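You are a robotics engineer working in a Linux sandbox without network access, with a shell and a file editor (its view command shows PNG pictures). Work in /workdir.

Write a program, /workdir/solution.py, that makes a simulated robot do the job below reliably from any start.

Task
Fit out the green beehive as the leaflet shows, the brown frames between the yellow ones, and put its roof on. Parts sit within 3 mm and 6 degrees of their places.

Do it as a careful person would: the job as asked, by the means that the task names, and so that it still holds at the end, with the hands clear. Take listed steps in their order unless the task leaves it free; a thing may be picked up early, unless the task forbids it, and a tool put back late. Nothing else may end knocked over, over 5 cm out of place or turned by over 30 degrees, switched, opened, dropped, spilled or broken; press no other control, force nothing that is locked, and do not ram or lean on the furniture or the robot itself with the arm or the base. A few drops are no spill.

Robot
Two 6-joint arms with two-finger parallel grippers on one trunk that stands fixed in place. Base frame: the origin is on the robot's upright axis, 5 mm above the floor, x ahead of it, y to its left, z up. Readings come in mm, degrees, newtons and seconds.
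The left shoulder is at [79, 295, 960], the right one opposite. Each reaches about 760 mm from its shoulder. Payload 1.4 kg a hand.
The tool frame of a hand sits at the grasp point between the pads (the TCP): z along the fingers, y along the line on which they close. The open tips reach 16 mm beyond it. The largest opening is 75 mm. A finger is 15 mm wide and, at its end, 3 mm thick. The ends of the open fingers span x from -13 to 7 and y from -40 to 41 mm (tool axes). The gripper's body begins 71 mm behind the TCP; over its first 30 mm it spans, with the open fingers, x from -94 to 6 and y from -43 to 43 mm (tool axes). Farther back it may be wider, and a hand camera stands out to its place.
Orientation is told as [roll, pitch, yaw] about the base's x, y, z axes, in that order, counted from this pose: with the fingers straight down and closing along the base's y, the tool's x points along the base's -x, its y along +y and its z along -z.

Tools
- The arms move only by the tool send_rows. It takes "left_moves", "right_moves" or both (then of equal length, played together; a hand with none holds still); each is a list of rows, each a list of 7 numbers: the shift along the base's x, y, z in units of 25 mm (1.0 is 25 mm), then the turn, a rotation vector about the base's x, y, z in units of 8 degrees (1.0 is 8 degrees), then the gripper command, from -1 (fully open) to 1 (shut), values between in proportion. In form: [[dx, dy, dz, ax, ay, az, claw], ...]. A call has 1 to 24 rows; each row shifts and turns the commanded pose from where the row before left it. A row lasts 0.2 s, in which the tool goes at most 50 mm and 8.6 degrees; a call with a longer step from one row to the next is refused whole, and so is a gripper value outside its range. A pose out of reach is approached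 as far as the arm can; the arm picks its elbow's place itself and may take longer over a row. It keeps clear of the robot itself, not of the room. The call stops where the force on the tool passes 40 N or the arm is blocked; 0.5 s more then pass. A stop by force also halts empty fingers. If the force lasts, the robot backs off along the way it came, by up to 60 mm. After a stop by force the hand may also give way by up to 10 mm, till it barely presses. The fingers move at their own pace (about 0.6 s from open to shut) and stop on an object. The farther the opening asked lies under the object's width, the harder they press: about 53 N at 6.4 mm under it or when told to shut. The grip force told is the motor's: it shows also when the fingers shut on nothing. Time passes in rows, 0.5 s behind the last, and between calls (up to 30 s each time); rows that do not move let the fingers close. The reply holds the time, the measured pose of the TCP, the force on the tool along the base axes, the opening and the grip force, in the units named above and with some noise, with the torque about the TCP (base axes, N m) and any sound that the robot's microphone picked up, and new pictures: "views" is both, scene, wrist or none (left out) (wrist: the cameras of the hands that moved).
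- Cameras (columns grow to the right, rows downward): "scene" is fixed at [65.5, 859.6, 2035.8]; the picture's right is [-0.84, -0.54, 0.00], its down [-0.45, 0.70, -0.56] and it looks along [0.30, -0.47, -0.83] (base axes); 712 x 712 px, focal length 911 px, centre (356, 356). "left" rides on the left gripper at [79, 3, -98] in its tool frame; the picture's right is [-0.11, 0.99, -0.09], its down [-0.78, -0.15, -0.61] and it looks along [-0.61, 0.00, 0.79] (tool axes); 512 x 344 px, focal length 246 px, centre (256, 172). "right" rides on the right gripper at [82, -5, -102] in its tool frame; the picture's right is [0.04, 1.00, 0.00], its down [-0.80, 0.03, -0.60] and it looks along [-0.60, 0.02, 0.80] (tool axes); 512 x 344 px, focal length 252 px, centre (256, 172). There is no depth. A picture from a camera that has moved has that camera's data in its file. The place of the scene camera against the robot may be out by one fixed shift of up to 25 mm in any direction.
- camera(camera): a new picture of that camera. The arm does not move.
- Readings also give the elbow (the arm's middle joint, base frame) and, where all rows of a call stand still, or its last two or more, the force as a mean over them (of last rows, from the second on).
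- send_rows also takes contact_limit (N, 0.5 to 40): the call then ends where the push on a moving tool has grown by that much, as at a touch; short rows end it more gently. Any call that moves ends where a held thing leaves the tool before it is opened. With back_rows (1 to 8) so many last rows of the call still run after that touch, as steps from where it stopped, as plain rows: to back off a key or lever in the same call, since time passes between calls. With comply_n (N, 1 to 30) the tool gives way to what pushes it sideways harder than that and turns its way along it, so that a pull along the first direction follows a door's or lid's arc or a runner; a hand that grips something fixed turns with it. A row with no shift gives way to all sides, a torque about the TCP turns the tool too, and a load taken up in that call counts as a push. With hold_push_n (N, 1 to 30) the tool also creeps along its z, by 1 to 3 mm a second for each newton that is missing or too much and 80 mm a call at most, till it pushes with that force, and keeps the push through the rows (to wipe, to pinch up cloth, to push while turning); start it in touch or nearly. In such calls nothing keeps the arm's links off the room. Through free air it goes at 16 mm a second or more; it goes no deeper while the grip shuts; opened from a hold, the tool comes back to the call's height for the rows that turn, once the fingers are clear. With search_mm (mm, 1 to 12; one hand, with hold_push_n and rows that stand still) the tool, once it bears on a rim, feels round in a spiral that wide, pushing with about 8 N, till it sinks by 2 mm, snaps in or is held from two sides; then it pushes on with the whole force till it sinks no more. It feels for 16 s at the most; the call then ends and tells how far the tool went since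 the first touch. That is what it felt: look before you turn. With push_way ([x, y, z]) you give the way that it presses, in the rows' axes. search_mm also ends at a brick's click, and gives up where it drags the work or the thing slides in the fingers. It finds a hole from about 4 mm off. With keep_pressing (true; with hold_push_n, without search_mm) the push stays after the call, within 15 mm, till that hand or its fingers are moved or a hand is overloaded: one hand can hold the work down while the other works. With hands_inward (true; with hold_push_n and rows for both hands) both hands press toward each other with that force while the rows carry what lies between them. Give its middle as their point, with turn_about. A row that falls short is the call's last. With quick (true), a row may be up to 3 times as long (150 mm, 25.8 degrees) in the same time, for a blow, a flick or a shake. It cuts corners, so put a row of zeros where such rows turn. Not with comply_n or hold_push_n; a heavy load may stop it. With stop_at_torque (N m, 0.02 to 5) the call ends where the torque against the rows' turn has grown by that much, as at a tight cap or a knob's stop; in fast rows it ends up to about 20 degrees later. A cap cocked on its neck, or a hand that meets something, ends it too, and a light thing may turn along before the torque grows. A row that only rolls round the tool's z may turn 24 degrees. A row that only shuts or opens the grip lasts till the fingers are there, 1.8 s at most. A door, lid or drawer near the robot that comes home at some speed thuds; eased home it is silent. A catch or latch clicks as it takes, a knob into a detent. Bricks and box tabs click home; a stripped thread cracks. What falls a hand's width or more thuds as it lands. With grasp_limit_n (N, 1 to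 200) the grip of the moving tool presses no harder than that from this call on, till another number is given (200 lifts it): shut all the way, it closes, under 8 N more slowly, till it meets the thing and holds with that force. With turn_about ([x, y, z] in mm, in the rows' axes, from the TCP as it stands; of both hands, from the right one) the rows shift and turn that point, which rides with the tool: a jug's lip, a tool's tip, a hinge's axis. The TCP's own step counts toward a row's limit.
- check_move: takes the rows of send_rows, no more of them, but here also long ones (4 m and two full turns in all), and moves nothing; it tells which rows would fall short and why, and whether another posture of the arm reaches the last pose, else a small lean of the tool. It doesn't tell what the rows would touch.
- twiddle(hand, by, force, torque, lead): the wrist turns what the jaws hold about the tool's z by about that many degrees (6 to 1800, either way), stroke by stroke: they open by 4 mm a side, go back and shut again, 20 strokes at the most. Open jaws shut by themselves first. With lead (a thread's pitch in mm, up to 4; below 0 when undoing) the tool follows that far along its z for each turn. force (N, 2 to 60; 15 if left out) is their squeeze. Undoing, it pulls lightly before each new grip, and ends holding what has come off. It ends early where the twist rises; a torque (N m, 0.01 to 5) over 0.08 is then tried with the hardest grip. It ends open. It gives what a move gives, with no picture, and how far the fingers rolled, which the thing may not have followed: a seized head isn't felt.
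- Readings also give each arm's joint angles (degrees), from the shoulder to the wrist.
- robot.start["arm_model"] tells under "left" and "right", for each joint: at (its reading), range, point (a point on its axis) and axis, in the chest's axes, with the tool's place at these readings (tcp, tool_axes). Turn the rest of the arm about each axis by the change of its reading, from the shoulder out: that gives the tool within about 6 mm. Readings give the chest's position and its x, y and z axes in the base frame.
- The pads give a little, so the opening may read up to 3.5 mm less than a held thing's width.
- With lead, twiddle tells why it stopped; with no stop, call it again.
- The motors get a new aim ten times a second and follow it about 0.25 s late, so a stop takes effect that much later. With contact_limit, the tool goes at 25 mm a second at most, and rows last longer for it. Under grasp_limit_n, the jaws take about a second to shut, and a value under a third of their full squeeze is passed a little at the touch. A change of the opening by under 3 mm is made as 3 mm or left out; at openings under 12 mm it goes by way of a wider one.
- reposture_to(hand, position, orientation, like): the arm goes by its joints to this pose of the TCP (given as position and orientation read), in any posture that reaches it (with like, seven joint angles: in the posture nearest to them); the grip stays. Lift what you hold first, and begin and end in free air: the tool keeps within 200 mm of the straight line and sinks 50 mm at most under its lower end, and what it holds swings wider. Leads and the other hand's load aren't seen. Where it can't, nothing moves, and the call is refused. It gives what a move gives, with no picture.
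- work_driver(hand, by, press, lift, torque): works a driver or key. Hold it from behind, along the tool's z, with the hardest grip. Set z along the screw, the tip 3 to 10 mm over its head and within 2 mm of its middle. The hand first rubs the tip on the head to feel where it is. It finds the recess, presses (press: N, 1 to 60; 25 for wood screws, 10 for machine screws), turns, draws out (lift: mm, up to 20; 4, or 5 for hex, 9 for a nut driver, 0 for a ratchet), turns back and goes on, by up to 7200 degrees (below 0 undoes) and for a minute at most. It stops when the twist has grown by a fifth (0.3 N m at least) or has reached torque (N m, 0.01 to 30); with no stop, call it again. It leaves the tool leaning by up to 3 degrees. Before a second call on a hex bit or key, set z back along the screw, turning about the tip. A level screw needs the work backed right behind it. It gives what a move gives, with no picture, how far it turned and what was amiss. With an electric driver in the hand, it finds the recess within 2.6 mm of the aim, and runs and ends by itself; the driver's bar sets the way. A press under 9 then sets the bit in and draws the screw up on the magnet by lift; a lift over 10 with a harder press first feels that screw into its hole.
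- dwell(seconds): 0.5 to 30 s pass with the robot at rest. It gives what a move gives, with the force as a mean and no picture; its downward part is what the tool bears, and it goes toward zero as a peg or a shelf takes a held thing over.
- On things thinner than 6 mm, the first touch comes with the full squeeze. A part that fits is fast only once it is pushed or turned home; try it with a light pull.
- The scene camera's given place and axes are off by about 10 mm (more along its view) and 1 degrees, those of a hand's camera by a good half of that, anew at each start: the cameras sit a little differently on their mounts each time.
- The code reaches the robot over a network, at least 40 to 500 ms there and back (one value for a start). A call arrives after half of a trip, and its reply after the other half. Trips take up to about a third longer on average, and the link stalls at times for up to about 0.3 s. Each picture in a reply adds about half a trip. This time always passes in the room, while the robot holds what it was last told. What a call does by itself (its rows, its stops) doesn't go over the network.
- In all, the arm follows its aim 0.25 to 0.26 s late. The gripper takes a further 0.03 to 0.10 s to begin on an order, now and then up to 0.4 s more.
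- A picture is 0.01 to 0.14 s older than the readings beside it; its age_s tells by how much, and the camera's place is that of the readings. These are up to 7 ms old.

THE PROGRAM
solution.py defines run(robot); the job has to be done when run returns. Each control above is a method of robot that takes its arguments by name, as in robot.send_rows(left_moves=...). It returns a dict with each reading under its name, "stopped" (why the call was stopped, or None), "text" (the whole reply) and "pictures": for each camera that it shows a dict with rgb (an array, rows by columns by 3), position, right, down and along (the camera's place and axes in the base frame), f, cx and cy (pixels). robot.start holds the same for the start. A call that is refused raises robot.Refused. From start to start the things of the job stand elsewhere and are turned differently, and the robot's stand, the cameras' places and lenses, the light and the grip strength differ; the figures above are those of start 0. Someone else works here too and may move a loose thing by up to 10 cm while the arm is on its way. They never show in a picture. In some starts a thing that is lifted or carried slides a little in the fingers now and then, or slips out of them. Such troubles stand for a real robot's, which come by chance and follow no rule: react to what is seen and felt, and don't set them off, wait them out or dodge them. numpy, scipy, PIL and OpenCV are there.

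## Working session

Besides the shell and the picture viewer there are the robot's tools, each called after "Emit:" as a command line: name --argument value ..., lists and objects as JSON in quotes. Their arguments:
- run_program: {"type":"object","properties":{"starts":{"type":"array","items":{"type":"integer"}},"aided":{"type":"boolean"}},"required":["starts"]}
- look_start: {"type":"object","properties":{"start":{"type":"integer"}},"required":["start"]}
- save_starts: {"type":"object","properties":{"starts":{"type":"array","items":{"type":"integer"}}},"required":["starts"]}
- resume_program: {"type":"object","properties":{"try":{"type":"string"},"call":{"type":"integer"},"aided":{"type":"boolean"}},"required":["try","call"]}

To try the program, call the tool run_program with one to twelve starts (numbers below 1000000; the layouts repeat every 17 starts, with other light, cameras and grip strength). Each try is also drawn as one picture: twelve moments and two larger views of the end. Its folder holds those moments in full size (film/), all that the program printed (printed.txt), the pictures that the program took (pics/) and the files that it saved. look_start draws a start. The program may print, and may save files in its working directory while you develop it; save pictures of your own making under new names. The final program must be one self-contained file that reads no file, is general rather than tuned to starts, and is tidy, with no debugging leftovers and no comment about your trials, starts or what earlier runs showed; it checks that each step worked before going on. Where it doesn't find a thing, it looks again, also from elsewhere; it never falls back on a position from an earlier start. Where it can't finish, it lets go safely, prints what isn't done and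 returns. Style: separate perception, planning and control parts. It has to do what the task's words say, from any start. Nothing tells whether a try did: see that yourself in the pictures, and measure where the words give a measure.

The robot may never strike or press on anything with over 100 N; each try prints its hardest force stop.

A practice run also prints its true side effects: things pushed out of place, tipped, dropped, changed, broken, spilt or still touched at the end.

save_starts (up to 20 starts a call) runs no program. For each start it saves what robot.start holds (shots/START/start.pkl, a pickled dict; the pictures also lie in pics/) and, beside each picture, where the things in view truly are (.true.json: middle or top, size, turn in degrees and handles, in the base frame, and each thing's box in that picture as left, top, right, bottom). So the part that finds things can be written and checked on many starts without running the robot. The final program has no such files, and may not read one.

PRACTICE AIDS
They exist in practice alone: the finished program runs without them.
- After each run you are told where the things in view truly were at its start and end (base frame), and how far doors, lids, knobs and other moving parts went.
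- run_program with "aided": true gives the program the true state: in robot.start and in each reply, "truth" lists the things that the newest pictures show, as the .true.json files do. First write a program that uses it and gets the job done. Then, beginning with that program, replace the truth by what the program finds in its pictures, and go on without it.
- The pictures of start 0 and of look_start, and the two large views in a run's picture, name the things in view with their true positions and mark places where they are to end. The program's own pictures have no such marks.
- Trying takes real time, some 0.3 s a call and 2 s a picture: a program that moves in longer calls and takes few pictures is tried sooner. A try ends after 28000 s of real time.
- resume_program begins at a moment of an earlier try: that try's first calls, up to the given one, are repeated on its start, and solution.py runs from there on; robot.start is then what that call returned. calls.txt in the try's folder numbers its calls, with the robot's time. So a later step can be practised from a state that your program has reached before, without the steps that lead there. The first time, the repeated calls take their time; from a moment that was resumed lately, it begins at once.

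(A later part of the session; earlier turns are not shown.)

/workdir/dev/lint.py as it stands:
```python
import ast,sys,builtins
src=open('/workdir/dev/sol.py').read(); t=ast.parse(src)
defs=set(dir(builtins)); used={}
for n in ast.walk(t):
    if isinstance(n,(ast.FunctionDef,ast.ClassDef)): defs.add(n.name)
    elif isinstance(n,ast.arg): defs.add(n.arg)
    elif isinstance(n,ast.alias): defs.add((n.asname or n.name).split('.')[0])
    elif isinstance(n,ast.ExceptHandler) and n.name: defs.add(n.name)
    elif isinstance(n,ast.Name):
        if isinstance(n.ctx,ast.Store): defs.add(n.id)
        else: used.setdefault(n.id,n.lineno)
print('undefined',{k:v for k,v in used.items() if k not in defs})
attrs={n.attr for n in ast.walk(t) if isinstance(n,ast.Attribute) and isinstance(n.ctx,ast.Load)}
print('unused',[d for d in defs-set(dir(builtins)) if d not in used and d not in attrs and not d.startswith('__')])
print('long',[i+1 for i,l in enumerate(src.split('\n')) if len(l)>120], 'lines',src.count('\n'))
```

```bash
cd /workdir && wc -l src/*.py && python dev/lint.py && ls runs | tail -5
```

```text
   203 src/a_geometry.py
   211 src/b_shapes.py
   303 src/c_belief.py
   700 src/d_vision.py
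   529 src/e_planning.py
   344 src/g_control.py
   296 src/h_job.py
  2586 total
undefined {}
unused ['args', '_']
long [] lines 2586
014_start44
014_start45
014_start46
014_start47
014_start51
```

```bash
cd /workdir && cat src/h_job.py
```

```text
# ======================================================================================================
# The job
# ======================================================================================================

# Postures of the left arm; those of the right arm are their mirror images.
REST = np.array([45, 0, 100, 78, 0, 0]) * DEG
SURVEY = np.array([(38, 10, 90, 78, 0, 10), (8, 10, 90, 78, 0, -6), (-24, 10, 90, 84, 0, 0), (-42, 26, 66, 80, 6, 0),
                   (-14, 38, 52, 70, -8, -8), (-12, 38, 50, 80, -10, 70), (14, 38, 52, 70, 8, 8),
                   (24, 38, 50, 80, 12, -70), (-14, 38, 50, 80, 12, -60)]) * DEG


def mirrored(joints, arm):
    side = SIDES[arm.hand]
    return joints * (side, 1, 1, 1, side, side)


def trace(*args):
    pass


class Job:
    """Goes through the leaflet's steps."""

    ATTEMPTS = 6

    def __init__(self, robot):
        self.world = world = World()
        self.hands = {arm: Hand(robot, world, arm) for arm in world.arms.values()}
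        self.eyes, self.planner = Eyes(robot, world), Planner(world)
        self.seated, self.attempts = {}, dict.fromkeys(SEATS, 0)

    def run(self):
        with suppress(Setback):
            self.survey()
        while self.open_seats() and self.accomplish(self.open_seats()[0]):
            self.seated = {seat: part for seat, part in self.seated.items() if seat.holds(part, self.world, 3.5)}
        if self.open_seats():
            print('Not done:', ', '.join(seat.part for seat in self.open_seats()))
        for arm in sorted(self.hands, key=lambda arm: not self.world.held_by(arm)):
            with suppress(Setback):
                self.free_hand(arm)
        for arm in list(self.hands) * 2:
            with suppress(Setback):
                self.park(arm)

    def open_seats(self):
        return [seat for seat in SEATS if seat not in self.seated]

    def accomplish(self, seat):
        while self.attempts[seat] < self.ATTEMPTS:
            self.attempts[seat] += 1
            try:
                self.take_stock(seat)
                self.fit(seat)
                return True
            except Setback as setback:
                print(f'Setback: {setback}.')
                trace('SETBACK', setback)
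        return False

    # ---- looking

    def survey(self):
        inventory, pictures = Inventory(self.eyes), []
        for round_number, least_share in enumerate((0.58, 0.55, 0.5)):
            shots = [shot for hand in self.hands.values() for shot in self.tour(hand, again=round_number > 0)]
            pictures += [self.eyes.develop(shot) for shot in shots + [self.eyes.shoot('scene')]]
            inventory.complete(pictures, least_share)
            trace('survey', inventory.missing())
            if not inventory.missing():
                return

    def tour(self, hand, again):
        """Pictures from high above the table. The first ones, with open fingers, tell how the camera sits."""
        arm, shots = hand.arm, []
        changes = again * self.planner.random.uniform(-1, 1, SURVEY.shape) * (12, 0, 0, 6, 8, 35) * DEG
        for joints in mirrored(SURVEY + changes, arm):
            if len(shots) == 4 and not again:
                arm.camera_mount = find_camera_mount(shots, arm.camera_mount)
                hand.set_gap(4)
            hand.swing([joints])
            shots.append(self.eyes.shoot(arm.hand))
        hand.swing([mirrored(REST, arm)])
        return shots

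    def candidates(self, seat):
        parts = [part for part in self.world.named(seat.part) if part not in self.seated.values()]
        return [part for part in parts if part.parent in self.hands] or parts

    def take_stock(self, seat):
        """Finds out what has become of the things that a step needs."""
        for arm, hand in self.hands.items():
            part = self.world.held_by(arm)
            if part and hand.gap < 1.2:
                hand.servo.bear(0)
                part.put(placed(-carry(part.pose, part.skin)[:, 2].min() * Z) @ part.pose, np.zeros(6))
                part.misses += 1
        for part in [self.world[seat.host]] + self.candidates(seat):
            if not part.known:
                raise Setback(f'the {part.name} was not found')
            for thing in reversed(part.stack):
                if thing.misses:
                    self.seek(thing)

    def seek(self, thing):
        """Looks from several sides for a thing that is not where it was."""
        world, pictures = self.world, [self.eyes.picture('scene')]
        for arm in sorted(self.hands, key=lambda arm: length(thing.middle - arm.foot.pose[:3, 3])):
            self.park(world.other(arm))
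            for joints in self.planner.viewpoints(arm, thing.middle):
                self.travel(arm, joints)
                pictures.append(self.eyes.picture(arm.hand))
            if self.eyes.find_again(thing, pictures):
                return
        raise Setback(f'the {thing.name} is lost')

    def confirm(self, arm, *things):
        """Looks with the arm's camera and makes sure that the things are about where they were."""
        places = {each: each.middle for thing in things for each in thing.stack}
        self.eyes.look(arm, list(places))
        for thing in things:
            if thing.misses or length(thing.middle - places[thing]) > 20:
                raise Setback(f'the {thing.name} is not where it was')

    # ---- moving

    def way(self, arm, joints):
        load = self.world.held_by(arm)
        room = Room(self.world, arm, arm.posture.gap, load and (load, load.local_pose), in_transit=True)
        for margin in (24, 15, 8) * bool(np.isfinite(joints).all()):
            corners = find_path(room, arm.posture.joints, joints, self.planner.random, margin)
            if corners:
                return corners
        raise Setback(f'no free way for the {arm.hand} arm')

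    def travel(self, arm, joints):
        self.hands[arm].swing(self.way(arm, joints)[1:])

    def approach(self, arm, tool):
        """Travels to a tool pose, with a stop short of it to see whether the table is still as it was."""
        goal = arm.joints_for(tool)
        self.eyes.check_table()
        corners = short_of_end(self.way(arm, goal), 110)
        if len(corners) > 1:
            places = {thing: thing.middle for thing in self.world.known() if thing.parent is None}
            self.hands[arm].swing(corners[1:])
            self.eyes.look(arm)
            self.eyes.check_table()
            for thing, place in places.items():
                if length(thing.middle - place) > 20:
                    raise Setback(f'the {thing.name} has been moved')
        self.travel(arm, goal)

    def park(self, arm):
        if length(arm.posture.joints - mirrored(REST, arm)) > 5 * DEG:
            self.travel(arm, mirrored(REST, arm))

    # ---- handling

    def fit(self, seat):
        parts = self.candidates(seat)
        for _ in range(5):
            move = self.planner.next_move(parts, seat)
            trace('move', move)
            if move is None:
                break
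            try:
                self.carry_out(move)
            except Setback:
                self.planner.failures.append(move)
                raise
            if move.seat:
                return
            parts = [move.part]
        raise Setback(f'no way to bring the {seat.part} to its place')

    def carry_out(self, move):
        part, arm = move.part, move.grip.arm
        self.park(self.world.other(arm))
        if part.parent is not arm:
            self.pick(part, move.grip)
        deliver = self.insert if move.seat else self.hand_over if move.taker else self.set_down
        deliver(part, move)

    def free_hand(self, arm):
        part = self.world.held_by(arm)
        move = part and self.planner.put_away(part)
        if move:
            self.carry_out(move)

    def take_hold(self, part, grip, rising):
        arm, hand = grip.arm, self.hands[grip.arm]
        gap = self.planner.opening(grip, part)
        pads = PAD_MIDDLE + grid((-8, 8), (-grip.width / 2, grip.width / 2), [0])
        hand.set_gap(gap)
        self.approach(arm, backed_off(part.pose @ grip.tool, 45 if rising else 70, rising))
        self.confirm(arm, part)
        for distance, slack in ((22, (3, 0.2 * (gap - grip.width), 5)), (0, (1.3, 0.8, 1.5))):
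            hand.glide(backed_off(part.pose @ grip.tool, distance, rising))
            self.confirm(arm, part)
            tool = backed_off(part.pose @ grip.tool, distance, rising)
            hand.settle(tool, pads, tool[:3, :3].T / np.c_[slack].T)
        trace('before grasp', part, grip)
        hand.set_gap(0)
        if abs(hand.gap - grip.width + 1) > 4 or hand.gap < 1.2:
            hand.set_gap(gap)
            hand.glide(backed_off(arm.pose, 45, rising))
            raise Setback(f'the {part.name} is not between the fingers')
        # The pads bring the part to their middle and turn it parallel to themselves.
        slid = twist_of(inverse(arm.pose) @ part.pose @ grip.tool) * (1, 0, 1, 0, 1, 0)
        part.put(arm.pose @ moved(slid) @ inverse(grip.tool), (1, 0.5, 1, 1, 1.5, 1), arm, arm.pose)
        hand.servo.bear(HANDLING[part.name].weight, carry(part.local_pose, part.shape.core[None])[0])

    def let_go(self, arm, part, host, rising=1):
        hand = self.hands[arm]
        gap = self.planner.opening(Grip(arm, inverse(part.pose) @ arm.pose, hand.gap), part)
        hand.servo.bear(0)
        hand.relax()
        hand.set_gap(gap)
        if part.parent is arm:
            part.put(part.pose, (1, 1, 1.5, 1, 1, 1), host, placed(part.middle))
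        hand.glide(backed_off(arm.pose, 45 if rising else 70, rising))

    def pick(self, part, grip):
        arm, hand, lift, hosts = grip.arm, self.hands[grip.arm], self.planner.lift(part), part.stack[1:]
        self.take_hold(part, grip, 1)
        hand.glide(placed(lift) @ arm.pose, sway_of(part, Z) if 'slide' in part.name else None)
        for thing in hosts + [part]:
            thing.stir(1.5)
        self.confirm(arm, part)
        trace('lifted', part, grip)

    def bring(self, part, pose, *hosts):
        self.approach(part.parent, pose @ inverse(part.local_pose))
        part.stir(1)
        self.confirm(part.parent, part, *hosts)

    def post_lookout(self, move):
        """Brings the idle arm's camera to where it can watch. Returns that arm in a list, or an empty list."""
        idle, joints = self.world.other(move.grip.arm), self.planner.lookout(move)
        trace('lookout', joints is not None and (joints / DEG).round())
        if joints is not None:
            with suppress(Setback):
                self.hands[idle].set_gap(4)
                self.travel(idle, joints)
                return [idle]
        return []

    def insert(self, part, move):
        arm, seat, host = part.parent, move.seat, self.world[move.seat.host]
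        self.bring(part, placed(seat.exit(self.world)) @ move.pose, host.stack[-1])
        helpers = self.post_lookout(move)

        def watch():
            part.stir(0.3)
            for thing in host.stack:
                thing.stir(0.2 if thing.parent else 0.6)
            for helper in helpers:
                self.eyes.look(helper, [part] + host.stack)
            self.confirm(arm, part, host.stack[-1])

        insertion = Insertion(self.hands[arm], part, seat, watch)
        try:
            insertion.run()
        except Setback:
            insertion.withdraw()
            raise
        self.let_go(arm, part, host)
        host.stack[-1].stir(0.6)
        for watcher in helpers + [arm]:
            self.eyes.look(watcher, part.stack)
        trace('seated', part, seat, self.world)
        if not seat.holds(part, self.world):
            raise Setback(f'the {part.name} does not sit right')
        self.seated[seat] = part

    def set_down(self, part, move):
        arm = part.parent
        self.bring(part, placed(Planner.SET_DOWN) @ move.pose)
        self.hands[arm].glide(placed(-2.5 * Z) @ move.pose @ inverse(part.local_pose))
        self.let_go(arm, part, None)
        self.confirm(arm, part)

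    def hand_over(self, part, move):
        giver = part.parent
        self.bring(part, move.pose)
        self.take_hold(part, move.taker, 0)
        self.let_go(giver, part, None, 0)
        part.stir(1.5)
        self.confirm(move.taker.arm, part)


def run(robot):
    Job(robot).run()
```

```bash
cd /workdir && cat src/d_vision.py | head -360
```

```text
# ======================================================================================================
# Perception: pictures and the edges in them
# ======================================================================================================

# A surface is a material on a face that is turned up (even index) or is not (odd index).
SURFACE_MEAN = np.array([look[side] for look in MATERIALS.values() for side in (0, 1)], np.float32)
SURFACE_SPREAD = np.repeat(np.array([look[2] for look in MATERIALS.values()], np.float32), 2, 0)
TABLE_SURFACE, ROBOT_SURFACE = 0, 2 * MATERIAL_INDEX['robot']
LOOK_AXES = np.array([[1 / 3, 1, 0], [1 / 3, -1, 1], [1 / 3, 0, -1]], np.float32)


def look_of(colours):
    return np.log(np.clip(colours, 0, 1) + np.float32(0.08)) @ LOOK_AXES


class Picture:
    """A picture from a camera that sits at `mount` on `carrier`, an arm or a fixed frame."""

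    def __init__(self, shot, carrier, mount, postures=None, palette=SURFACE_MEAN):
        self.colours = np.sqrt(cv2.GaussianBlur(np.asarray(shot['rgb'], np.float32) ** 2, (0, 0), 0.6)) / 255
        self.focal, self.centre = shot['f'], np.array([shot['cx'], shot['cy']]) - 0.5
        self.size = np.array(self.colours.shape[1::-1])
        self.carrier, self.mount, self.postures = carrier, mount, postures
        self.hidden = np.zeros(self.colours.shape[:2], np.uint8)
        self.surface_mean = palette.copy()

    @property
    def pose(self):
        return self.carrier.pose @ self.mount

    def pixels(self, points):
        """Where points that are given in the camera's frame show."""
        return points[..., :2] / np.maximum(points[..., 2:], 1) * self.focal + self.centre

    def rays(self, pixels):
        return unit(np.c_[(pixels - self.centre) / self.focal, np.ones(len(pixels))])

    def shows(self, points):
        pixels = self.pixels(points)
        inside = (points[:, 2] > 30) & (pixels > 4).all(1) & (pixels < self.size - 5).all(1)
        columns, rows = pixels[inside].astype(int).T
        inside[inside] = self.hidden[rows, columns] == 0
        return inside

    def sees(self, points, camera, scene):
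        """Which points of the world nothing hides from the camera."""
        visible = self.shows(carry(inverse(camera), points))
        ways = points[visible] - camera[:3, 3]
        visible[visible] = cast_rays(camera[:3, 3], unit(ways), scene)[0] > length(ways) - 3
        return visible

    def looks_at(self, points, camera):
        columns, rows = np.round(self.pixels(carry(inverse(camera), points))).astype(int).T
        return look_of(self.colours[rows, columns])

    def sample(self, pixels, manner=cv2.INTER_LINEAR):
        return cv2.remap(self.colours, pixels.astype(np.float32), None, manner, borderMode=cv2.BORDER_REPLICATE)

    def likeness(self, looks, surface):
        apart = (((looks - self.surface_mean[surface]) / SURFACE_SPREAD[surface]) ** 2).sum(-1)
        # Whatever lies beyond the table counts as table, so any colour is a little like it.
        return 1 / np.square(np.square(1 + apart / 8)) + np.float32(0.06) * (surface == TABLE_SURFACE)

    def rather(self, looks, surface, rival):
        """From 0 to 1: how much the looks are those of `surface` and not of `rival`."""
        own = self.likeness(looks, surface)
        return own / (own + 0.3 * self.likeness(looks, rival) + 0.04)

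    def hide_block(self, corners, rim):
        corners = corners[corners[:, 2] > 10]
        if len(corners) > 2:
            hull = cv2.convexHull(np.round(self.pixels(corners)).astype(np.int32))
            cv2.fillConvexPoly(self.hidden, hull, 1)
            cv2.polylines(self.hidden, [hull], True, 1, 2 * rim)

    def hide_robot(self, world):
        view = inverse(self.pose)
        for arm in world.arms.values():
            own = arm is self.carrier
            for block in gripper_blocks(arm.posture.gap):
                self.hide_block(carry(view @ arm.pose, block), 3 if own else 5)
            middles, radii = arm.balls(arm.posture.joints, arm.posture.gap)
            for middle, radius in zip(carry(view, middles), radii):
                if middle[2] > 1.2 * radius and radius > (35 if own else 8):
                    self.hide_block(middle + 1.1 * radius * unit(grid(*[(-1, 0, 1)] * 3)), 1)
        self.hide_block(carry(view @ world.base.pose, grid(*np.linspace(*TRUNK, 9).T)), 1)

    def learn_table_colour(self):
        points = carry(inverse(self.pose), grid(range(280, 760, 12), range(-450, 500, 12), [0]))
        points = points[self.shows(points)]
        if len(points) > 150:
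            looks = look_of(self.sample(self.pixels(points)[None]))[0]
            usual = self.likeness(looks, TABLE_SURFACE) - 0.059
            for _ in range(6):
                weights = (self.likeness(looks, TABLE_SURFACE) - 0.059) ** 2 * usual ** 0.2 * np.exp(looks[:, 0])
                self.surface_mean[TABLE_SURFACE, 1:] = weights @ looks[:, 1:] / weights.sum()


def find_palette(world, pictures):
    """The looks of the surfaces to the camera that took the pictures. Those not seen get its colour cast."""
    scene, materials, shifts = [(thing, thing.pose) for thing in world.known()], [], []
    for picture in pictures:
        with world.at(picture.postures):
            camera = picture.pose
        rays = picture.rays(grid(*(range(0, size, 4) for size in picture.size)))
        rays = rays[picture.shows(100 * rays)]
        surfaces = cast_rays(camera[:3, 3], rays @ camera[:3, :3].T, scene)[1]
        materials.append(surfaces // 2)
        shifts.append(picture.looks_at(100 * rays, np.eye(4))[:, 1:] - SURFACE_MEAN[surfaces, 1:])
    materials, shifts = np.concatenate(materials), np.vstack(shifts)
    own = {material: np.median(shifts[materials == material], 0) for material in range(1, len(MATERIALS))
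           if (materials == material).sum() > 60}
    cast, palette = np.median([(0, 0), *own.values()], 0), SURFACE_MEAN.copy()
    palette[:, 1:] += np.repeat([0.3 * cast + 0.7 * own.get(index, cast) for index in range(len(MATERIALS))], 2, 0)
    return palette


def cast_rays(eye, rays, scene):
    """How far each ray goes among the (thing, pose) pairs of `scene`, and the surface that it meets."""
    depths = np.where(rays[:, 2] < 0, (eye[2] + 2) / np.maximum(-rays[:, 2], 1e-3), 1e6)
    normals, materials = np.tile(Z, (len(rays), 1)), np.zeros(len(rays), int)
    for thing, pose in scene:
        rotation, scale = pose[:3, :3], thing.scale
        to_middle, radius = pose[:3, 3] + rotation @ thing.shape.middle * scale - eye, thing.shape.radius * scale
        along = rays @ to_middle
        near = np.flatnonzero((to_middle @ to_middle - along ** 2 < radius ** 2)
                              & (along > -radius) & (along - radius < depths))
        if len(near):
            depth, material, normal = thing.shape.cast((eye - pose[:3, 3]) @ rotation / scale,
                                                       rays[near] @ rotation)
            first = depth * scale < depths[near]
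            near = near[first]
            depths[near], materials[near], normals[near] = depth[first] * scale, material[first], \
                normal[first] @ rotation.T
    return depths, 2 * materials + (normals[:, 2] < 0.6), normals


class Outline:
    """The edge points that a thing at `pose` would show, about `spacing` pixels apart.

    Each has its place on the thing, its pixel, a step across the edge (a pixel, or half a mm if that is
    more), the surfaces `width` steps to either side, and a weight that is small where another edge runs close by.
    """

    def __init__(self, picture, camera, thing, pose, scene, width=2.2, spacing=4.0):
        self.picture, self.thing = picture, thing
        view, eye = inverse(camera) @ pose, camera[:3, 3]
        points, ways = thing.shape.edges(inverse(view)[:3, 3] / thing.scale)
        seen = carry(view, points * thing.scale)
        pixels = picture.pixels(seen)
        along = picture.pixels(seen + ways @ view[:3, :3].T) - pixels
        thinned = (np.arange(len(points)) * 0.618) % 1 < length(along) * Shape.SPACING / spacing
        keep = np.flatnonzero(thinned & picture.shows(seen))
        keep = keep[cast_rays(eye, unit(seen[keep]) @ camera[:3, :3].T, scene)[0] > length(seen[keep]) - 0.6]
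        across = unit(along[keep]) @ [[0, 1], [-1, 0]] * np.maximum(0.5 * picture.focal / seen[keep, 2:], 1)
        probes = np.vstack([pixels[keep] + across * step for step in (-width, -0.4, 0.4, width)])
        depths, surfaces, normals = cast_rays(eye, picture.rays(probes) @ camera[:3, :3].T, scene)
        depths, surfaces, normals = depths.reshape(4, -1), surfaces.reshape(4, -1), normals.reshape(4, -1, 3)
        new_material = np.diff(surfaces // 2, axis=0) != 0
        new_face = new_material | (length(np.diff(normals, axis=0)) > 0.5)
        weights = np.where(~new_face[0] & ~new_face[2], 1, 0.25 * (new_material[1] & (new_material.sum(0) == 1)))
        real = (new_face[1] | (np.abs(depths[1] - depths[2]) > 25)) & (weights > 0)
        self.points, self.pixels, self.across = points[keep][real], pixels[keep][real], across[real]
        self.sides, self.weights = surfaces[[0, 3]][:, real], weights[real] * np.where(new_material[1], 1, 0.5)[real]


def side_evidence(picture, sides, before, after):
    """From 0 to 1: whether these colours are those expected before and after an edge."""
    return (picture.rather(look_of(before), sides[0], sides[1]) + 0.04) \
        * (picture.rather(look_of(after), sides[1], sides[0]) + 0.04)


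def rough_scores(outline, pixels, width):
    """For many placings (rows of `pixels`) of an outline: the summed evidence of edges within `width`."""
    before, after = (outline.picture.sample(pixels + side * width * outline.across) for side in BOTH_WAYS)
    contrast = (length(before - after) / (0.25 + np.maximum(before, after).max(-1))) ** 2
    return (side_evidence(outline.picture, outline.sides, before, after) * contrast / (contrast + 0.01)) \
        @ outline.weights


class Matches:
    """The few best edges that the picture has across each point of an outline, up to `reach` pixels off."""

    def __init__(self, outline, reach):
        self.outline, self.gauge = outline, outline.across / length(outline.across)[:, None] ** 2
        step = 0.5 if reach < 8 else 1.0
        rim = round(2.5 / step)
        offsets = np.arange(-int(reach / step) - rim, int(reach / step) + rim + 1) * step
        line = outline.pixels[:, None] + outline.across[:, None] * offsets[:, None]
        along = outline.across[:, None, ::-1] * (1, -1)
        colours = sum(outline.picture.sample(line + along * aside, cv2.INTER_CUBIC) for aside in (-1.2, 0, 1.2)) / 3
        # A lens blurs the light, which is about the square of the colour, so an edge lies where that is steepest.
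        slope, light_slope = (length(np.gradient(values, step, axis=1)) for values in (colours, colours ** 2))
        before, here, after = (light_slope[:, rim + i:len(offsets) - rim + i] for i in (-1, 0, 1))
        contrast = (slope / (0.25 + colours.max(2)))[:, rim:-rim] ** 2
        evidence = side_evidence(outline.picture, outline.sides[..., None], colours[:, :-2 * rim],
                                 colours[:, 2 * rim:])
        evidence *= contrast / (contrast + 0.002) * (here >= before) * (here > after)
        peaks = offsets[rim:-rim] + step * np.clip((before - after) / np.minimum(before + after - 2 * here, -1e-9),
                                                   -1, 1) / 2
        best = np.argsort(-evidence, 1)[:, :4]
        self.offsets, self.evidence = np.take_along_axis(peaks, best, 1), np.take_along_axis(evidence, best, 1)

    def pull(self, pixels, blur):
        """For the points now at `pixels`: how far off the edges lie, and how much each counts."""
        misses = self.offsets - ((pixels - self.outline.pixels) * self.gauge).sum(1)[:, None]
        odds = self.evidence * np.exp(-0.5 * (misses / blur) ** 2)
        total = odds.sum(1)
        return (odds * misses).sum(1) / (total + 1e-12), total / (total + 0.1) * self.outline.weights

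    def slopes(self, seen):
        """How far across its edge each point moves in the picture for a mm in the camera's frame."""
        gauge = self.gauge
        return np.c_[gauge, -(gauge * seen[:, :2]).sum(1) / seen[:, 2]] * self.outline.picture.focal / seen[:, 2:]


def find_camera_mount(shots, told):
    """Where a hand's camera sits in the tool frame, from pictures of its open fingers."""
    picture = Picture({**shots[0], 'rgb': np.mean([shot['rgb'] for shot in shots], 0)}, None, told)
    z, back, front, thickness = FINGER[:-1].T
    rim = np.vstack([np.c_[front, FULL_GAP / 2 + thickness, z][::-1], np.c_[back, 0 * z + FULL_GAP / 2, z][:5]])
    half = np.vstack([np.linspace(a, b, 9)[1:-1] for a, b in zip(rim, rim[1:])])
    ways = np.repeat(unit(np.diff(rim, axis=0)), 7, 0)
    points, ways = np.vstack([half, half * (1, -1, 1)]), np.vstack([ways, ways * (-1, 1, -1)])

    def outline_from(mount):
        pixels, ahead = (picture.pixels(carry(inverse(mount), spots)) for spots in (points, points + ways))
        return SimpleNamespace(picture=picture, pixels=pixels, across=unit(ahead - pixels) @ [[0, 1], [-1, 0]],
                               sides=np.tile([[ROBOT_SURFACE], [TABLE_SURFACE]], len(points)),
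                               weights=np.ones(len(points)))

    mounts = placed(grid(np.arange(-22, 23, 2), np.arange(-14, 15, 2), np.arange(-22, 23, 2))) @ told
    mount = mounts[rough_scores(outline_from(told), picture.pixels(carry(inverse(mounts), points)), 4).argmax()]
    stiffness = np.diag([6.0 ** -2] * 3 + [(0.3 * DEG) ** -2] * 3)
    for reach in (7, 3):
        matches = Matches(outline_from(mount), reach)
        for blur in np.geomspace(0.5 * reach, 0.8, 6):
            seen = carry(inverse(mount), points)
            misses, weights = matches.pull(picture.pixels(seen), blur)
            slopes = -np.c_[matches.slopes(seen), np.cross(seen, matches.slopes(seen))]
            weighted = slopes.T * weights * 0.3 / blur ** 2
            mount = mount @ moved(np.linalg.solve(weighted @ slopes + stiffness,
                                                  weighted @ misses - stiffness @ twist_of(inverse(told) @ mount)))
    return mount


# ======================================================================================================
# Perception: following the things, and finding them
# ======================================================================================================

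@dataclass
class Support:
    """How many edge points of a thing were expected in a picture, and how many were found."""
    expected: float = 0.0
    found: float = 0.0

    def __add__(self, other):
        return Support(self.expected + other.expected, self.found + other.found)

    @property
    def share(self):
        return self.found / (self.expected + 2)

    @property
    def merit(self):
        return self.found - 0.6 * self.expected

    def under(self, share):
        return self.expected > 20 and self.share < share


def total(supports):
    return sum(supports, Support())


class Tracker:
    """Corrects the belief by the edges that a picture shows."""

    def __init__(self, world):
        self.world, self.belief = world, world.belief
        self.random = np.random.default_rng(0)

    def outlines(self, picture, things, **manner):
        camera, poses = picture.pose, {thing: thing.pose for thing in self.world.known()}
        outlines = [Outline(picture, camera, thing, poses[thing], poses.items(), **manner) for thing in things]
        return [outline for outline in outlines if outline.weights.sum() > 4]

    def absorb(self, picture, things=None, least_share=0.35):
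        """Returns each thing's Support. A picture that fits badly as a whole leaves the belief as it was."""
        with self.world.at(picture.postures):
            outlines = self.outlines(picture, things or self.world.known())
            links = {outline.thing: self._link(picture, outline.thing) for outline in outlines}
            doubts = {outline.thing: self._doubt(outline, links[outline.thing]) for outline in outlines}
            before, supports, things = self.belief.mean.copy(), {}, list(links)
            if not things:
                return supports
            if max(doubts.values()) > 4:
                self._align_roughly(picture, {thing: links[thing] for thing in things if doubts[thing] > 3},
                                    max(doubts.values()))
            for reach in (7, 3):
                matches = [Matches(outline, reach) for outline in self.outlines(picture, things)]
                for blur in np.geomspace(0.45 * reach, 0.8, 5):
                    gain = self._step(picture, matches, links, blur, before, supports)
                things = [thing for thing in things if supports.get(thing, Support()).share > 0.25]
            if total(supports.values()).share > least_share:
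                self.belief.cov = (gain + gain.T) / 2
            else:
                self.belief.mean = before
            return supports

    def _link(self, picture, thing):
        """How the thing's pose against the camera, about its middle, and its size go with the unknowns."""
        motion = adjoint(inverse(thing.middle_pose)) @ (thing.jacobian() - picture.carrier.jacobian())
        return np.vstack([motion, self.belief.columns(thing.scale_slot, [[1]])])

    def _doubt(self, outline, link):
        """By about how many pixels the outline may be off."""
        thing, picture = outline.thing, outline.picture
        variances = np.diag(link @ self.belief.cov @ link.T)
        spread = np.sqrt(variances[:3].sum() + variances[3:].sum() * thing.shape.radius ** 2 / 2)
        return spread * picture.focal / max(length(thing.middle - picture.pose[:3, 3]), thing.shape.radius)

    def _align_roughly(self, picture, links, doubt):
        """Moves the mean to the best of many draws from the belief, drawn ever closer round the best."""
        values, vectors = np.linalg.eigh(self.belief.cov)
        root, view = vectors * np.sqrt(np.maximum(values, 0)), inverse(picture.pose)
        spread, best = 1.2, np.zeros((1, len(root)))
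        outlines = self.outlines(picture, list(links), width=4, spacing=9)
        while spread * doubt > 1.5:
            draws = np.vstack([best, np.resize(best, (400, len(root)))
                               + spread * self.random.normal(size=(400, len(root))) @ root.T])
            scores = np.zeros(len(draws))
            for outline in outlines:
                thing, changes = outline.thing, draws @ links[outline.thing].T
                points = outline.points * (thing.scale + changes[:, 6:, None]) - thing.shape.middle * thing.scale
                pixels = picture.pixels(carry(view @ thing.middle_pose @ moved(changes[:, :6]), points))
                scores += rough_scores(outline, pixels, np.clip(0.4 * spread * doubt, 2.5, 8))
            spread, best = 0.6 * spread, draws[np.argsort(-scores)[:8]]
        self.belief.mean = self.belief.mean + best[0]

    def _step(self, picture, all_matches, links, blur, before, supports):
        """One Gauss-Newton step of the Kalman update; returns the covariance that would follow."""
        belief, view = self.belief, inverse(picture.pose)
        information, push = np.zeros_like(belief.cov), np.zeros_like(before)
        for matches in all_matches:
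            outline, thing = matches.outline, matches.outline.thing
            to_camera, arms = view @ thing.middle_pose, (outline.points - thing.shape.middle) * thing.scale
            seen = carry(to_camera, arms)
            misses, weights = matches.pull(picture.pixels(seen), blur)
            supports[thing] = Support(outline.weights.sum(), weights.sum())
            slopes = matches.slopes(seen) @ to_camera[:3, :3]
            slopes = np.c_[slopes, np.cross(arms, slopes), (slopes * outline.points).sum(1)]
            weighted = slopes.T * weights / blur ** 2
            # The edge points of one thing err together by this much, however many they are.
            common = (0.15 + 0.2 * length(to_camera[:3, 3]) / picture.focal) \
                / np.r_[1, 1, 1, [thing.shape.radius] * 3, thing.shape.radius / 2]
            weighted = links[thing].T @ np.linalg.solve(np.eye(7) + weighted @ slopes * common ** 2, weighted)
            information += weighted @ slopes @ links[thing]
```

```bash
cd /workdir && cat src/d_vision.py | tail -n +361
```

```text
            push += weighted @ misses
        gain = np.linalg.solve(np.eye(len(before)) + belief.cov @ information, belief.cov)
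        belief.mean = before + gain @ (push + information @ (belief.mean - before))
        return gain


WORK_AREA = np.array([[200.0, -620], [860, 680]])
UPRIGHT = np.eye(4)[None]


def around(point, reach):
    return point[:2] + np.array([[-reach], [reach]])


class Finder:
    """Looks in some pictures for a thing, with all that rests in it, where the belief does not have it."""

    CELL = 5.0

    def __init__(self, tracker, thing, pictures, least_share=0.58):
        self.world, self.tracker, self.thing, self.least_share = tracker.world, tracker, thing, least_share
        self.step = 2 + thing.shape.radius / 18
        start = self.world.save()
        thing.put(np.eye(4), np.zeros(6))
        self.group = {member: member.pose for member in self.world.family(thing)}
        self.world.restore(start)
        self.scene = [(other, other.pose) for other in self.world.known() if other not in self.group]
        self.cameras = {}
        for picture in pictures:
            with self.world.at(picture.postures):
                self.cameras[picture] = picture.pose
        self.world.restore(start)

    def find(self, area=WORK_AREA, rests=UPRIGHT, beacon=None, spots=None):
        """Puts the thing where the pictures show it and returns True, or changes nothing.

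        `rests` are the ways in which it may lie on the table. It is sought at `spots`, or else where the
        colour of `beacon` shows, which is the thing itself or the one in its middle.
        """
        fits = []
        for guess, views in self._guesses(area, rests, beacon or self.thing, spots):
            about = placed(carry(guess, self.thing.shape.core[None] * self.thing.scale)[0])
            fits += [self._fit(pose, views) for pose in (guess, about @ turned(2, np.pi) @ inverse(about) @ guess)]
            if max(support.share for support, _ in fits) > 0.72:
                break
        return self._take_best(fits)

    def find_shifted(self):
        """Like `find`, for a thing that somebody has pushed along the table."""
        rest, spacing = self.thing.pose, 10 * self.step
        shifts = np.arange(-round(110 / spacing), round(110 / spacing) + 1) * spacing
        guesses = [self._best_pose(self.thing.middle + shift, rest, [0]) for shift in grid(shifts, shifts, [0])]
        return self._take_best([self._fit(pose, views) for score, pose, views in
                                sorted(guesses, key=lambda guess: -guess[0])[:2] if score > 0.1])

    def _take_best(self, fits):
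        fits = [fit for fit in fits if fit[0].share > self.least_share and fit[0].found > 15]
        if fits:
            self.world.restore(max(fits, key=lambda fit: fit[0].merit)[1])
            for member in self.group:
                member.misses = 0
        return bool(fits)

    def _fit(self, guess, views):
        """The support that a guess finds, and the belief that would follow from it."""
        world, thing, start = self.world, self.thing, self.world.save()
        for _ in range(2):
            world.restore(start)
            thing.put(guess, np.array([1, 1, 0, 0, 0, 0]) * (2 + thing.shape.radius / 20) + (0, 0, 0, 0, 0, 6))
            support = total(total(self.tracker.absorb(picture, list(self.group)).values()) for picture in views)
            guess, fitted = thing.pose, world.save()
            if not 0.45 < support.share < 0.72:
                break
        if self._fill(guess, views) < 0.3 or self._cuts_into_others(guess):
            support = Support()
        world.restore(start)
        return support, fitted

    def _fill(self, pose, views):
        """From 0 to 1: how well the colours within the outline are those of the thing."""
        thing, votes = self.thing, [0]
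        points = carry(pose, grid(*np.linspace(*thing.shape.bounds, 9)[1:-1].T) * thing.scale)
        for picture in views:
            camera = self.cameras[picture]
            seen = points[picture.shows(carry(inverse(camera), points))]
            rays = unit(seen - camera[:3, 3])
            far, behind, _ = cast_rays(camera[:3, 3], rays, self.scene)
            near, surfaces, _ = cast_rays(camera[:3, 3], rays, [(member, pose @ place)
                                                                for member, place in self.group.items()])
            votes += list(picture.rather(picture.looks_at(seen, camera), surfaces, behind)[near < far - 1])
        return np.mean(votes)

    def _cuts_into_others(self, pose):
        return any(overlap(self.thing, pose, other, place) > 3 for other, place in self.scene)

    def _guesses(self, area, rests, beacon, spots):
        """Likely poses, the better ones sooner, each with the pictures that show it well."""
        ranked = [spots or self._spots(beacon, rest @ self.group[beacon], area) for rest in rests]
        for first in range(0, 12, 3):
            guesses = [self._best_pose(spot, rest) for rest, spots in zip(rests, ranked)
                       for spot in spots[first:first + 3]]
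            for score, pose, views in sorted(guesses, key=lambda guess: -guess[0])[:3]:
                if score > 0.1:
                    yield pose, views

    def _spots(self, thing, pose, area):
        """Places where the colour of the thing's first solid shows at that solid's height."""
        shape, surface = thing.shape, 2 * thing.shape.material[0]
        corners = carry(pose, grid(*zip(shape.low[0], shape.high[0])) * thing.scale)
        xs, ys = (np.arange(low, high, self.CELL) for low, high in area.T)
        points = grid(xs, ys, [corners[:, 2].max()])
        votes, counts = np.zeros(len(points)), np.full(len(points), 0.5)
        for picture, camera in self.cameras.items():
            index = np.flatnonzero(picture.shows(carry(inverse(camera), points)))
            ways = points[index] - camera[:3, 3]
            depths, behind, _ = cast_rays(camera[:3, 3], unit(ways), self.scene)
            looks, open_to_view = picture.looks_at(points[index], camera), depths > length(ways) - 3
            own = np.maximum(picture.likeness(looks, surface), 0.5 * picture.likeness(looks, surface + 1))
            votes[index] += open_to_view * own / (own + 2 * picture.likeness(looks, behind) + 0.1)
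            counts[index] += open_to_view
        size = np.sqrt(np.ptp(corners[:, :2], axis=0).prod())
        inner, outer = (np.divide(*(cv2.GaussianBlur(sums.reshape(len(xs), -1), (0, 0), blur / self.CELL).ravel()
                                    for sums in (votes, counts))) for blur in (size / 3, size))
        # The more of the kit is known, the less likely the rest lies far outside of it.
        beyond = self.world.overhang(points) - 40 * (len(self.world.things) - len(self.scene))
        heat, spots = (inner - outer) * np.interp(beyond, (0, 100), (1, 0.3)), []
        while len(spots) < 12 and heat.max() > 0.006:
            spots.append(points[heat.argmax()])
            heat[length(points - spots[-1]) < 0.5 * size + 15] = 0
        return spots

    def _best_views(self, spot):
        """Four pictures that show the spot large, and from different sides."""
        pictures, cameras = list(self.cameras), np.array(list(self.cameras.values()))
        round_it = spot + grid((-1, 0, 1), (-1, 0, 1), [0]) * self.thing.shape.radius / 2
        ways = cameras[:, :3, 3] - spot
        worth = np.array([picture.sees(round_it, camera, self.scene).mean() ** 2 * picture.focal
                          for picture, camera in self.cameras.items()]) / length(ways) * (0.5 + unit(ways)[:, 2])
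        views = []
        while len(views) < 4 and worth.max() > 0:
            views.append(pictures[worth.argmax()])
            worth *= np.minimum(length(unit(ways) - unit(ways)[worth.argmax()]) / 0.7, 1)
        return views

    def _best_pose(self, spot, rest, headings=np.arange(0, 360, 15) * DEG):
        """Tries the headings and a grid of shifts round the spot."""
        shape, views, step = self.thing.shape, self._best_views(spot), self.step
        shifts = grid(range(-5, 6), range(-5, 6), [0]) * step
        rest = placed(carry(rest, shape.core[None] * self.thing.scale)[0] * (-1, -1, 0)) @ rest
        symmetric = (shape.kind == POST).all() and abs(rest[2, 2]) > 0.9
        best = 0, None, views
        for heading in headings[:1 if symmetric else None]:
            pose = placed(spot * (1, 1, 0)) @ turned(2, heading) @ rest
            members = [(member, pose @ place) for member, place in self.group.items()]
            found, expected = np.zeros(len(shifts)), 6
            for picture in views[:3]:
                camera = self.cameras[picture]
                width = np.clip(0.8 * step * picture.focal / length(spot - camera[:3, 3]), 2.5, 7)
                for member, place in members:
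                    outline = Outline(picture, camera, member, place, members + self.scene, width, 2 * width)
                    if len(outline.points):
                        seen = carry(inverse(camera), carry(place, outline.points * member.scale) + shifts[:, None])
                        found += rough_scores(outline, picture.pixels(seen), width)
                        expected += outline.weights.sum()
            if found.max() / expected > best[0]:
                best = found.max() / expected, placed(shifts[found.argmax()]) @ pose, views
        return best


class Inventory:
    """Finds the whole kit as it is laid out before the job."""

    ORDER = ('hive', 'crown board', 'feeder', 'rack', 'roof', 'landing board', 'feed bung', 'cell plug',
             'entrance slide', 'vent slide', 'holder', 'float')
    HANGING = (0.6, 1.5, 0.5, 0.2, 0.4, 0.6)

    def __init__(self, eyes):
        self.eyes, self.world, self.tracker = eyes, eyes.world, eyes.tracker
        self.first_doubt = self.world.belief.cov.copy()

    def missing(self):
        return [name for name in self.ORDER if not self.world[name].known]

    def complete(self, pictures, least_share):
        searches = {'rack': self._find_rack, 'entrance slide': self._find_slide, 'vent slide': self._find_slide,
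                    'holder': self._find_holder}
        for name in self.missing():
            found = searches.get(name, Finder.find)(Finder(self.tracker, self.world[name], pictures, least_share))
            self.world.note_table()
            if found and name in ('hive', 'rack'):
                self._refit(pictures)
        self._refit(pictures)

    def _refit(self, pictures):
        """Searching reads the same pictures many times, so the belief is built anew from one reading."""
        self.world.belief.cov = self.first_doubt.copy()
        for thing in self.world.known():
            if thing.parent is self.world['rack']:
                thing.put(thing.parent.pose @ thing.anchor, self.HANGING, thing.parent, thing.middle_pose)
            else:
                thing.loosen((2, 2, 0.7, 1, 1, 2) if 'slide' in thing.name else (5, 5, 0, 0, 0, 2))
        for picture in sorted(pictures, key=self._edge_count, reverse=True):
            self.tracker.absorb(picture, least_share=0.55)
        self.eyes.learn_colours(pictures)

    def _edge_count(self, picture):
        with self.world.at(picture.postures):
            return sum(outline.weights.sum() for outline in self.tracker.outlines(picture, self.world.known()))

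    def _find_rack(self, finder):
        rack, frames, excluder = finder.thing, self.world.named('any frame'), self.world['excluder']
        rack.put(np.eye(4), np.zeros(6))
        for part, place in zip(frames + [excluder], [(-76, 0, 20), (-38, 0, 20), (38, 0, 20), (76, 0, 20), (0, 0, 9)]):
            part.put(placed(np.multiply(place, part.scale)), self.HANGING, rack)
        rack.anchor = None
        if not Finder(self.tracker, rack, finder.cameras, finder.least_share).find(beacon=excluder):
            return False
        frames.sort(key=lambda frame: self._yellowness(frame, finder.cameras))
        for frame, name in zip(frames, ['brood frame'] * 2 + ['honey frame'] * 2):
            frame.name = name
        return True

    def _yellowness(self, frame, cameras):
        points = carry(frame.pose, grid((-3, 3), range(-50, 51, 10), [106]) * frame.scale)
        scene, votes = [(thing, thing.pose) for thing in self.world.known()], [0]
        yellow, brown = 2 * MATERIAL_INDEX['yellow'], 2 * MATERIAL_INDEX['brown']
        for picture, camera in cameras.items():
            looks = picture.looks_at(points[picture.sees(points, camera, scene)], camera)
            votes += list(picture.rather(looks, yellow, brown) - picture.rather(looks, brown, yellow))
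        return np.mean(votes)

    def _slides(self):
        return [thing for thing in self.world.known() if 'slide' in thing.name]

    def _find_slide(self, finder):
        """The slides stand near each other on the holder's base, in its slot or beside it."""
        raised = placed([6 * Z])
        return any(finder.find(around(slide.middle, 90), raised) for slide in self._slides()) \
            or finder.find(rests=raised)

    def _find_holder(self, finder):
        """The holder is dark, but it must be under the slides, so less evidence will do."""
        slides, finder.least_share = self._slides(), 0.42
        if not slides or not finder.find(spots=[np.mean([slide.middle for slide in slides], 0) * (1, 1, 0.3)]):
            return False
        for slide in slides:
            slide.put(slide.pose, (1, 1, 0.7, 1, 1, 2), finder.thing)
        return True


class Eyes:
    """Takes pictures and keeps the belief up to date with them."""

    def __init__(self, robot, world):
        self.robot, self.world, self.tracker = robot, world, Tracker(world)
        told = world.base.pose @ read_camera(robot.start['pictures']['scene'])
        world.scene_camera.put(told, (14, 14, 18, 0.8, 0.8, 0.8), world.base)
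        self.palettes, self.unseen = {}, set()

    def learn_colours(self, pictures):
        for carrier in {picture.carrier for picture in pictures}:
            taken = [picture for picture in pictures if picture.carrier is carrier]
            self.palettes[carrier] = find_palette(self.world, taken)
            for picture in taken:
                picture.surface_mean[2:] = self.palettes[carrier][2:]

    def shoot(self, camera):
        postures = {hand: arm.posture for hand, arm in self.world.arms.items()}
        return {**self.robot.camera(camera=camera)['pictures'][camera], 'camera': camera, 'postures': postures}

    def develop(self, shot):
        arm = self.world.arms.get(shot['camera'])
        carrier, mount = (arm, arm.camera_mount) if arm else (self.world.scene_camera, np.eye(4))
        picture = Picture(shot, carrier, mount, shot['postures'], self.palettes.get(carrier, SURFACE_MEAN))
        with self.world.at(picture.postures):
            picture.hide_robot(self.world)
            picture.learn_table_colour()
        return picture

    def picture(self, camera):
        return self.develop(self.shoot(camera))

    def look(self, arm, needed=()):
        """Takes in a picture from the arm's camera. The needed things are sought harder than the others."""
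        picture = self.picture(arm.hand)
        supports = self._follow(picture, self.world.known(), needed)
        strays = []
        for thing, support in supports.items():
            if support.under(0.38):
                thing.misses += 1
            elif support.share > 0.48:
                thing.misses = 0
            if thing.parent is None and thing.misses < 4 and support.under(0.55 if thing in needed else 0.35):
                strays.append(thing)
        if strays:
            self._find_shifted(strays, [picture, self.picture('scene')])
        return supports

    def check_table(self):
        """Lets the scene camera tell what has been moved. It is too far off to refine the rest."""
        picture, start = self.picture('scene'), self.world.save()
        supports = self.tracker.absorb(picture)
        self.world.restore(start)
        unseen = {thing for thing, support in supports.items() if thing.parent is None and support.under(0.35)}
        self._find_shifted(unseen - self.unseen, [picture])
        self.unseen = unseen

    def find_again(self, thing, pictures):
        """Whether the pictures show the thing, be it in its old place or not."""
        start = self.world.save()
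        support = total(self._follow(picture, self.world.known(), thing.stack).get(thing, Support())
                        for picture in pictures[1:])
        if support.share > 0.55:
            thing.misses = 0
            return True
        self.world.restore(start)
        finder = Finder(self.tracker, thing, pictures)
        return finder.find_shifted() or finder.find(around(thing.middle, 200))

    def _follow(self, picture, things, needed):
        world, start = self.world, self.world.save()
        supports, best = self.tracker.absorb(picture, things), world.save()
        for amount in (3, 10):
            doubtful = [thing for thing in needed if supports.get(thing, Support()).under(0.62)]
            if doubtful:
                world.restore(start)
                for thing in doubtful:
                    thing.stir(amount)
                trial = self.tracker.absorb(picture, things)
                before, after = (total(each.get(thing, Support()) for thing in doubtful) for each in (supports, trial))
                if after.share > max(before.share + 0.07, 0.5) and after.found > before.found:
                    supports, best = trial, world.save()
        world.restore(best)
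        return supports

    def _find_shifted(self, things, pictures):
        for thing in things:
            was = thing.middle
            found = Finder(self.tracker, thing, pictures).find_shifted()
            trace('shifted?', thing.name, len(pictures), found, (thing.middle - was).round())
```

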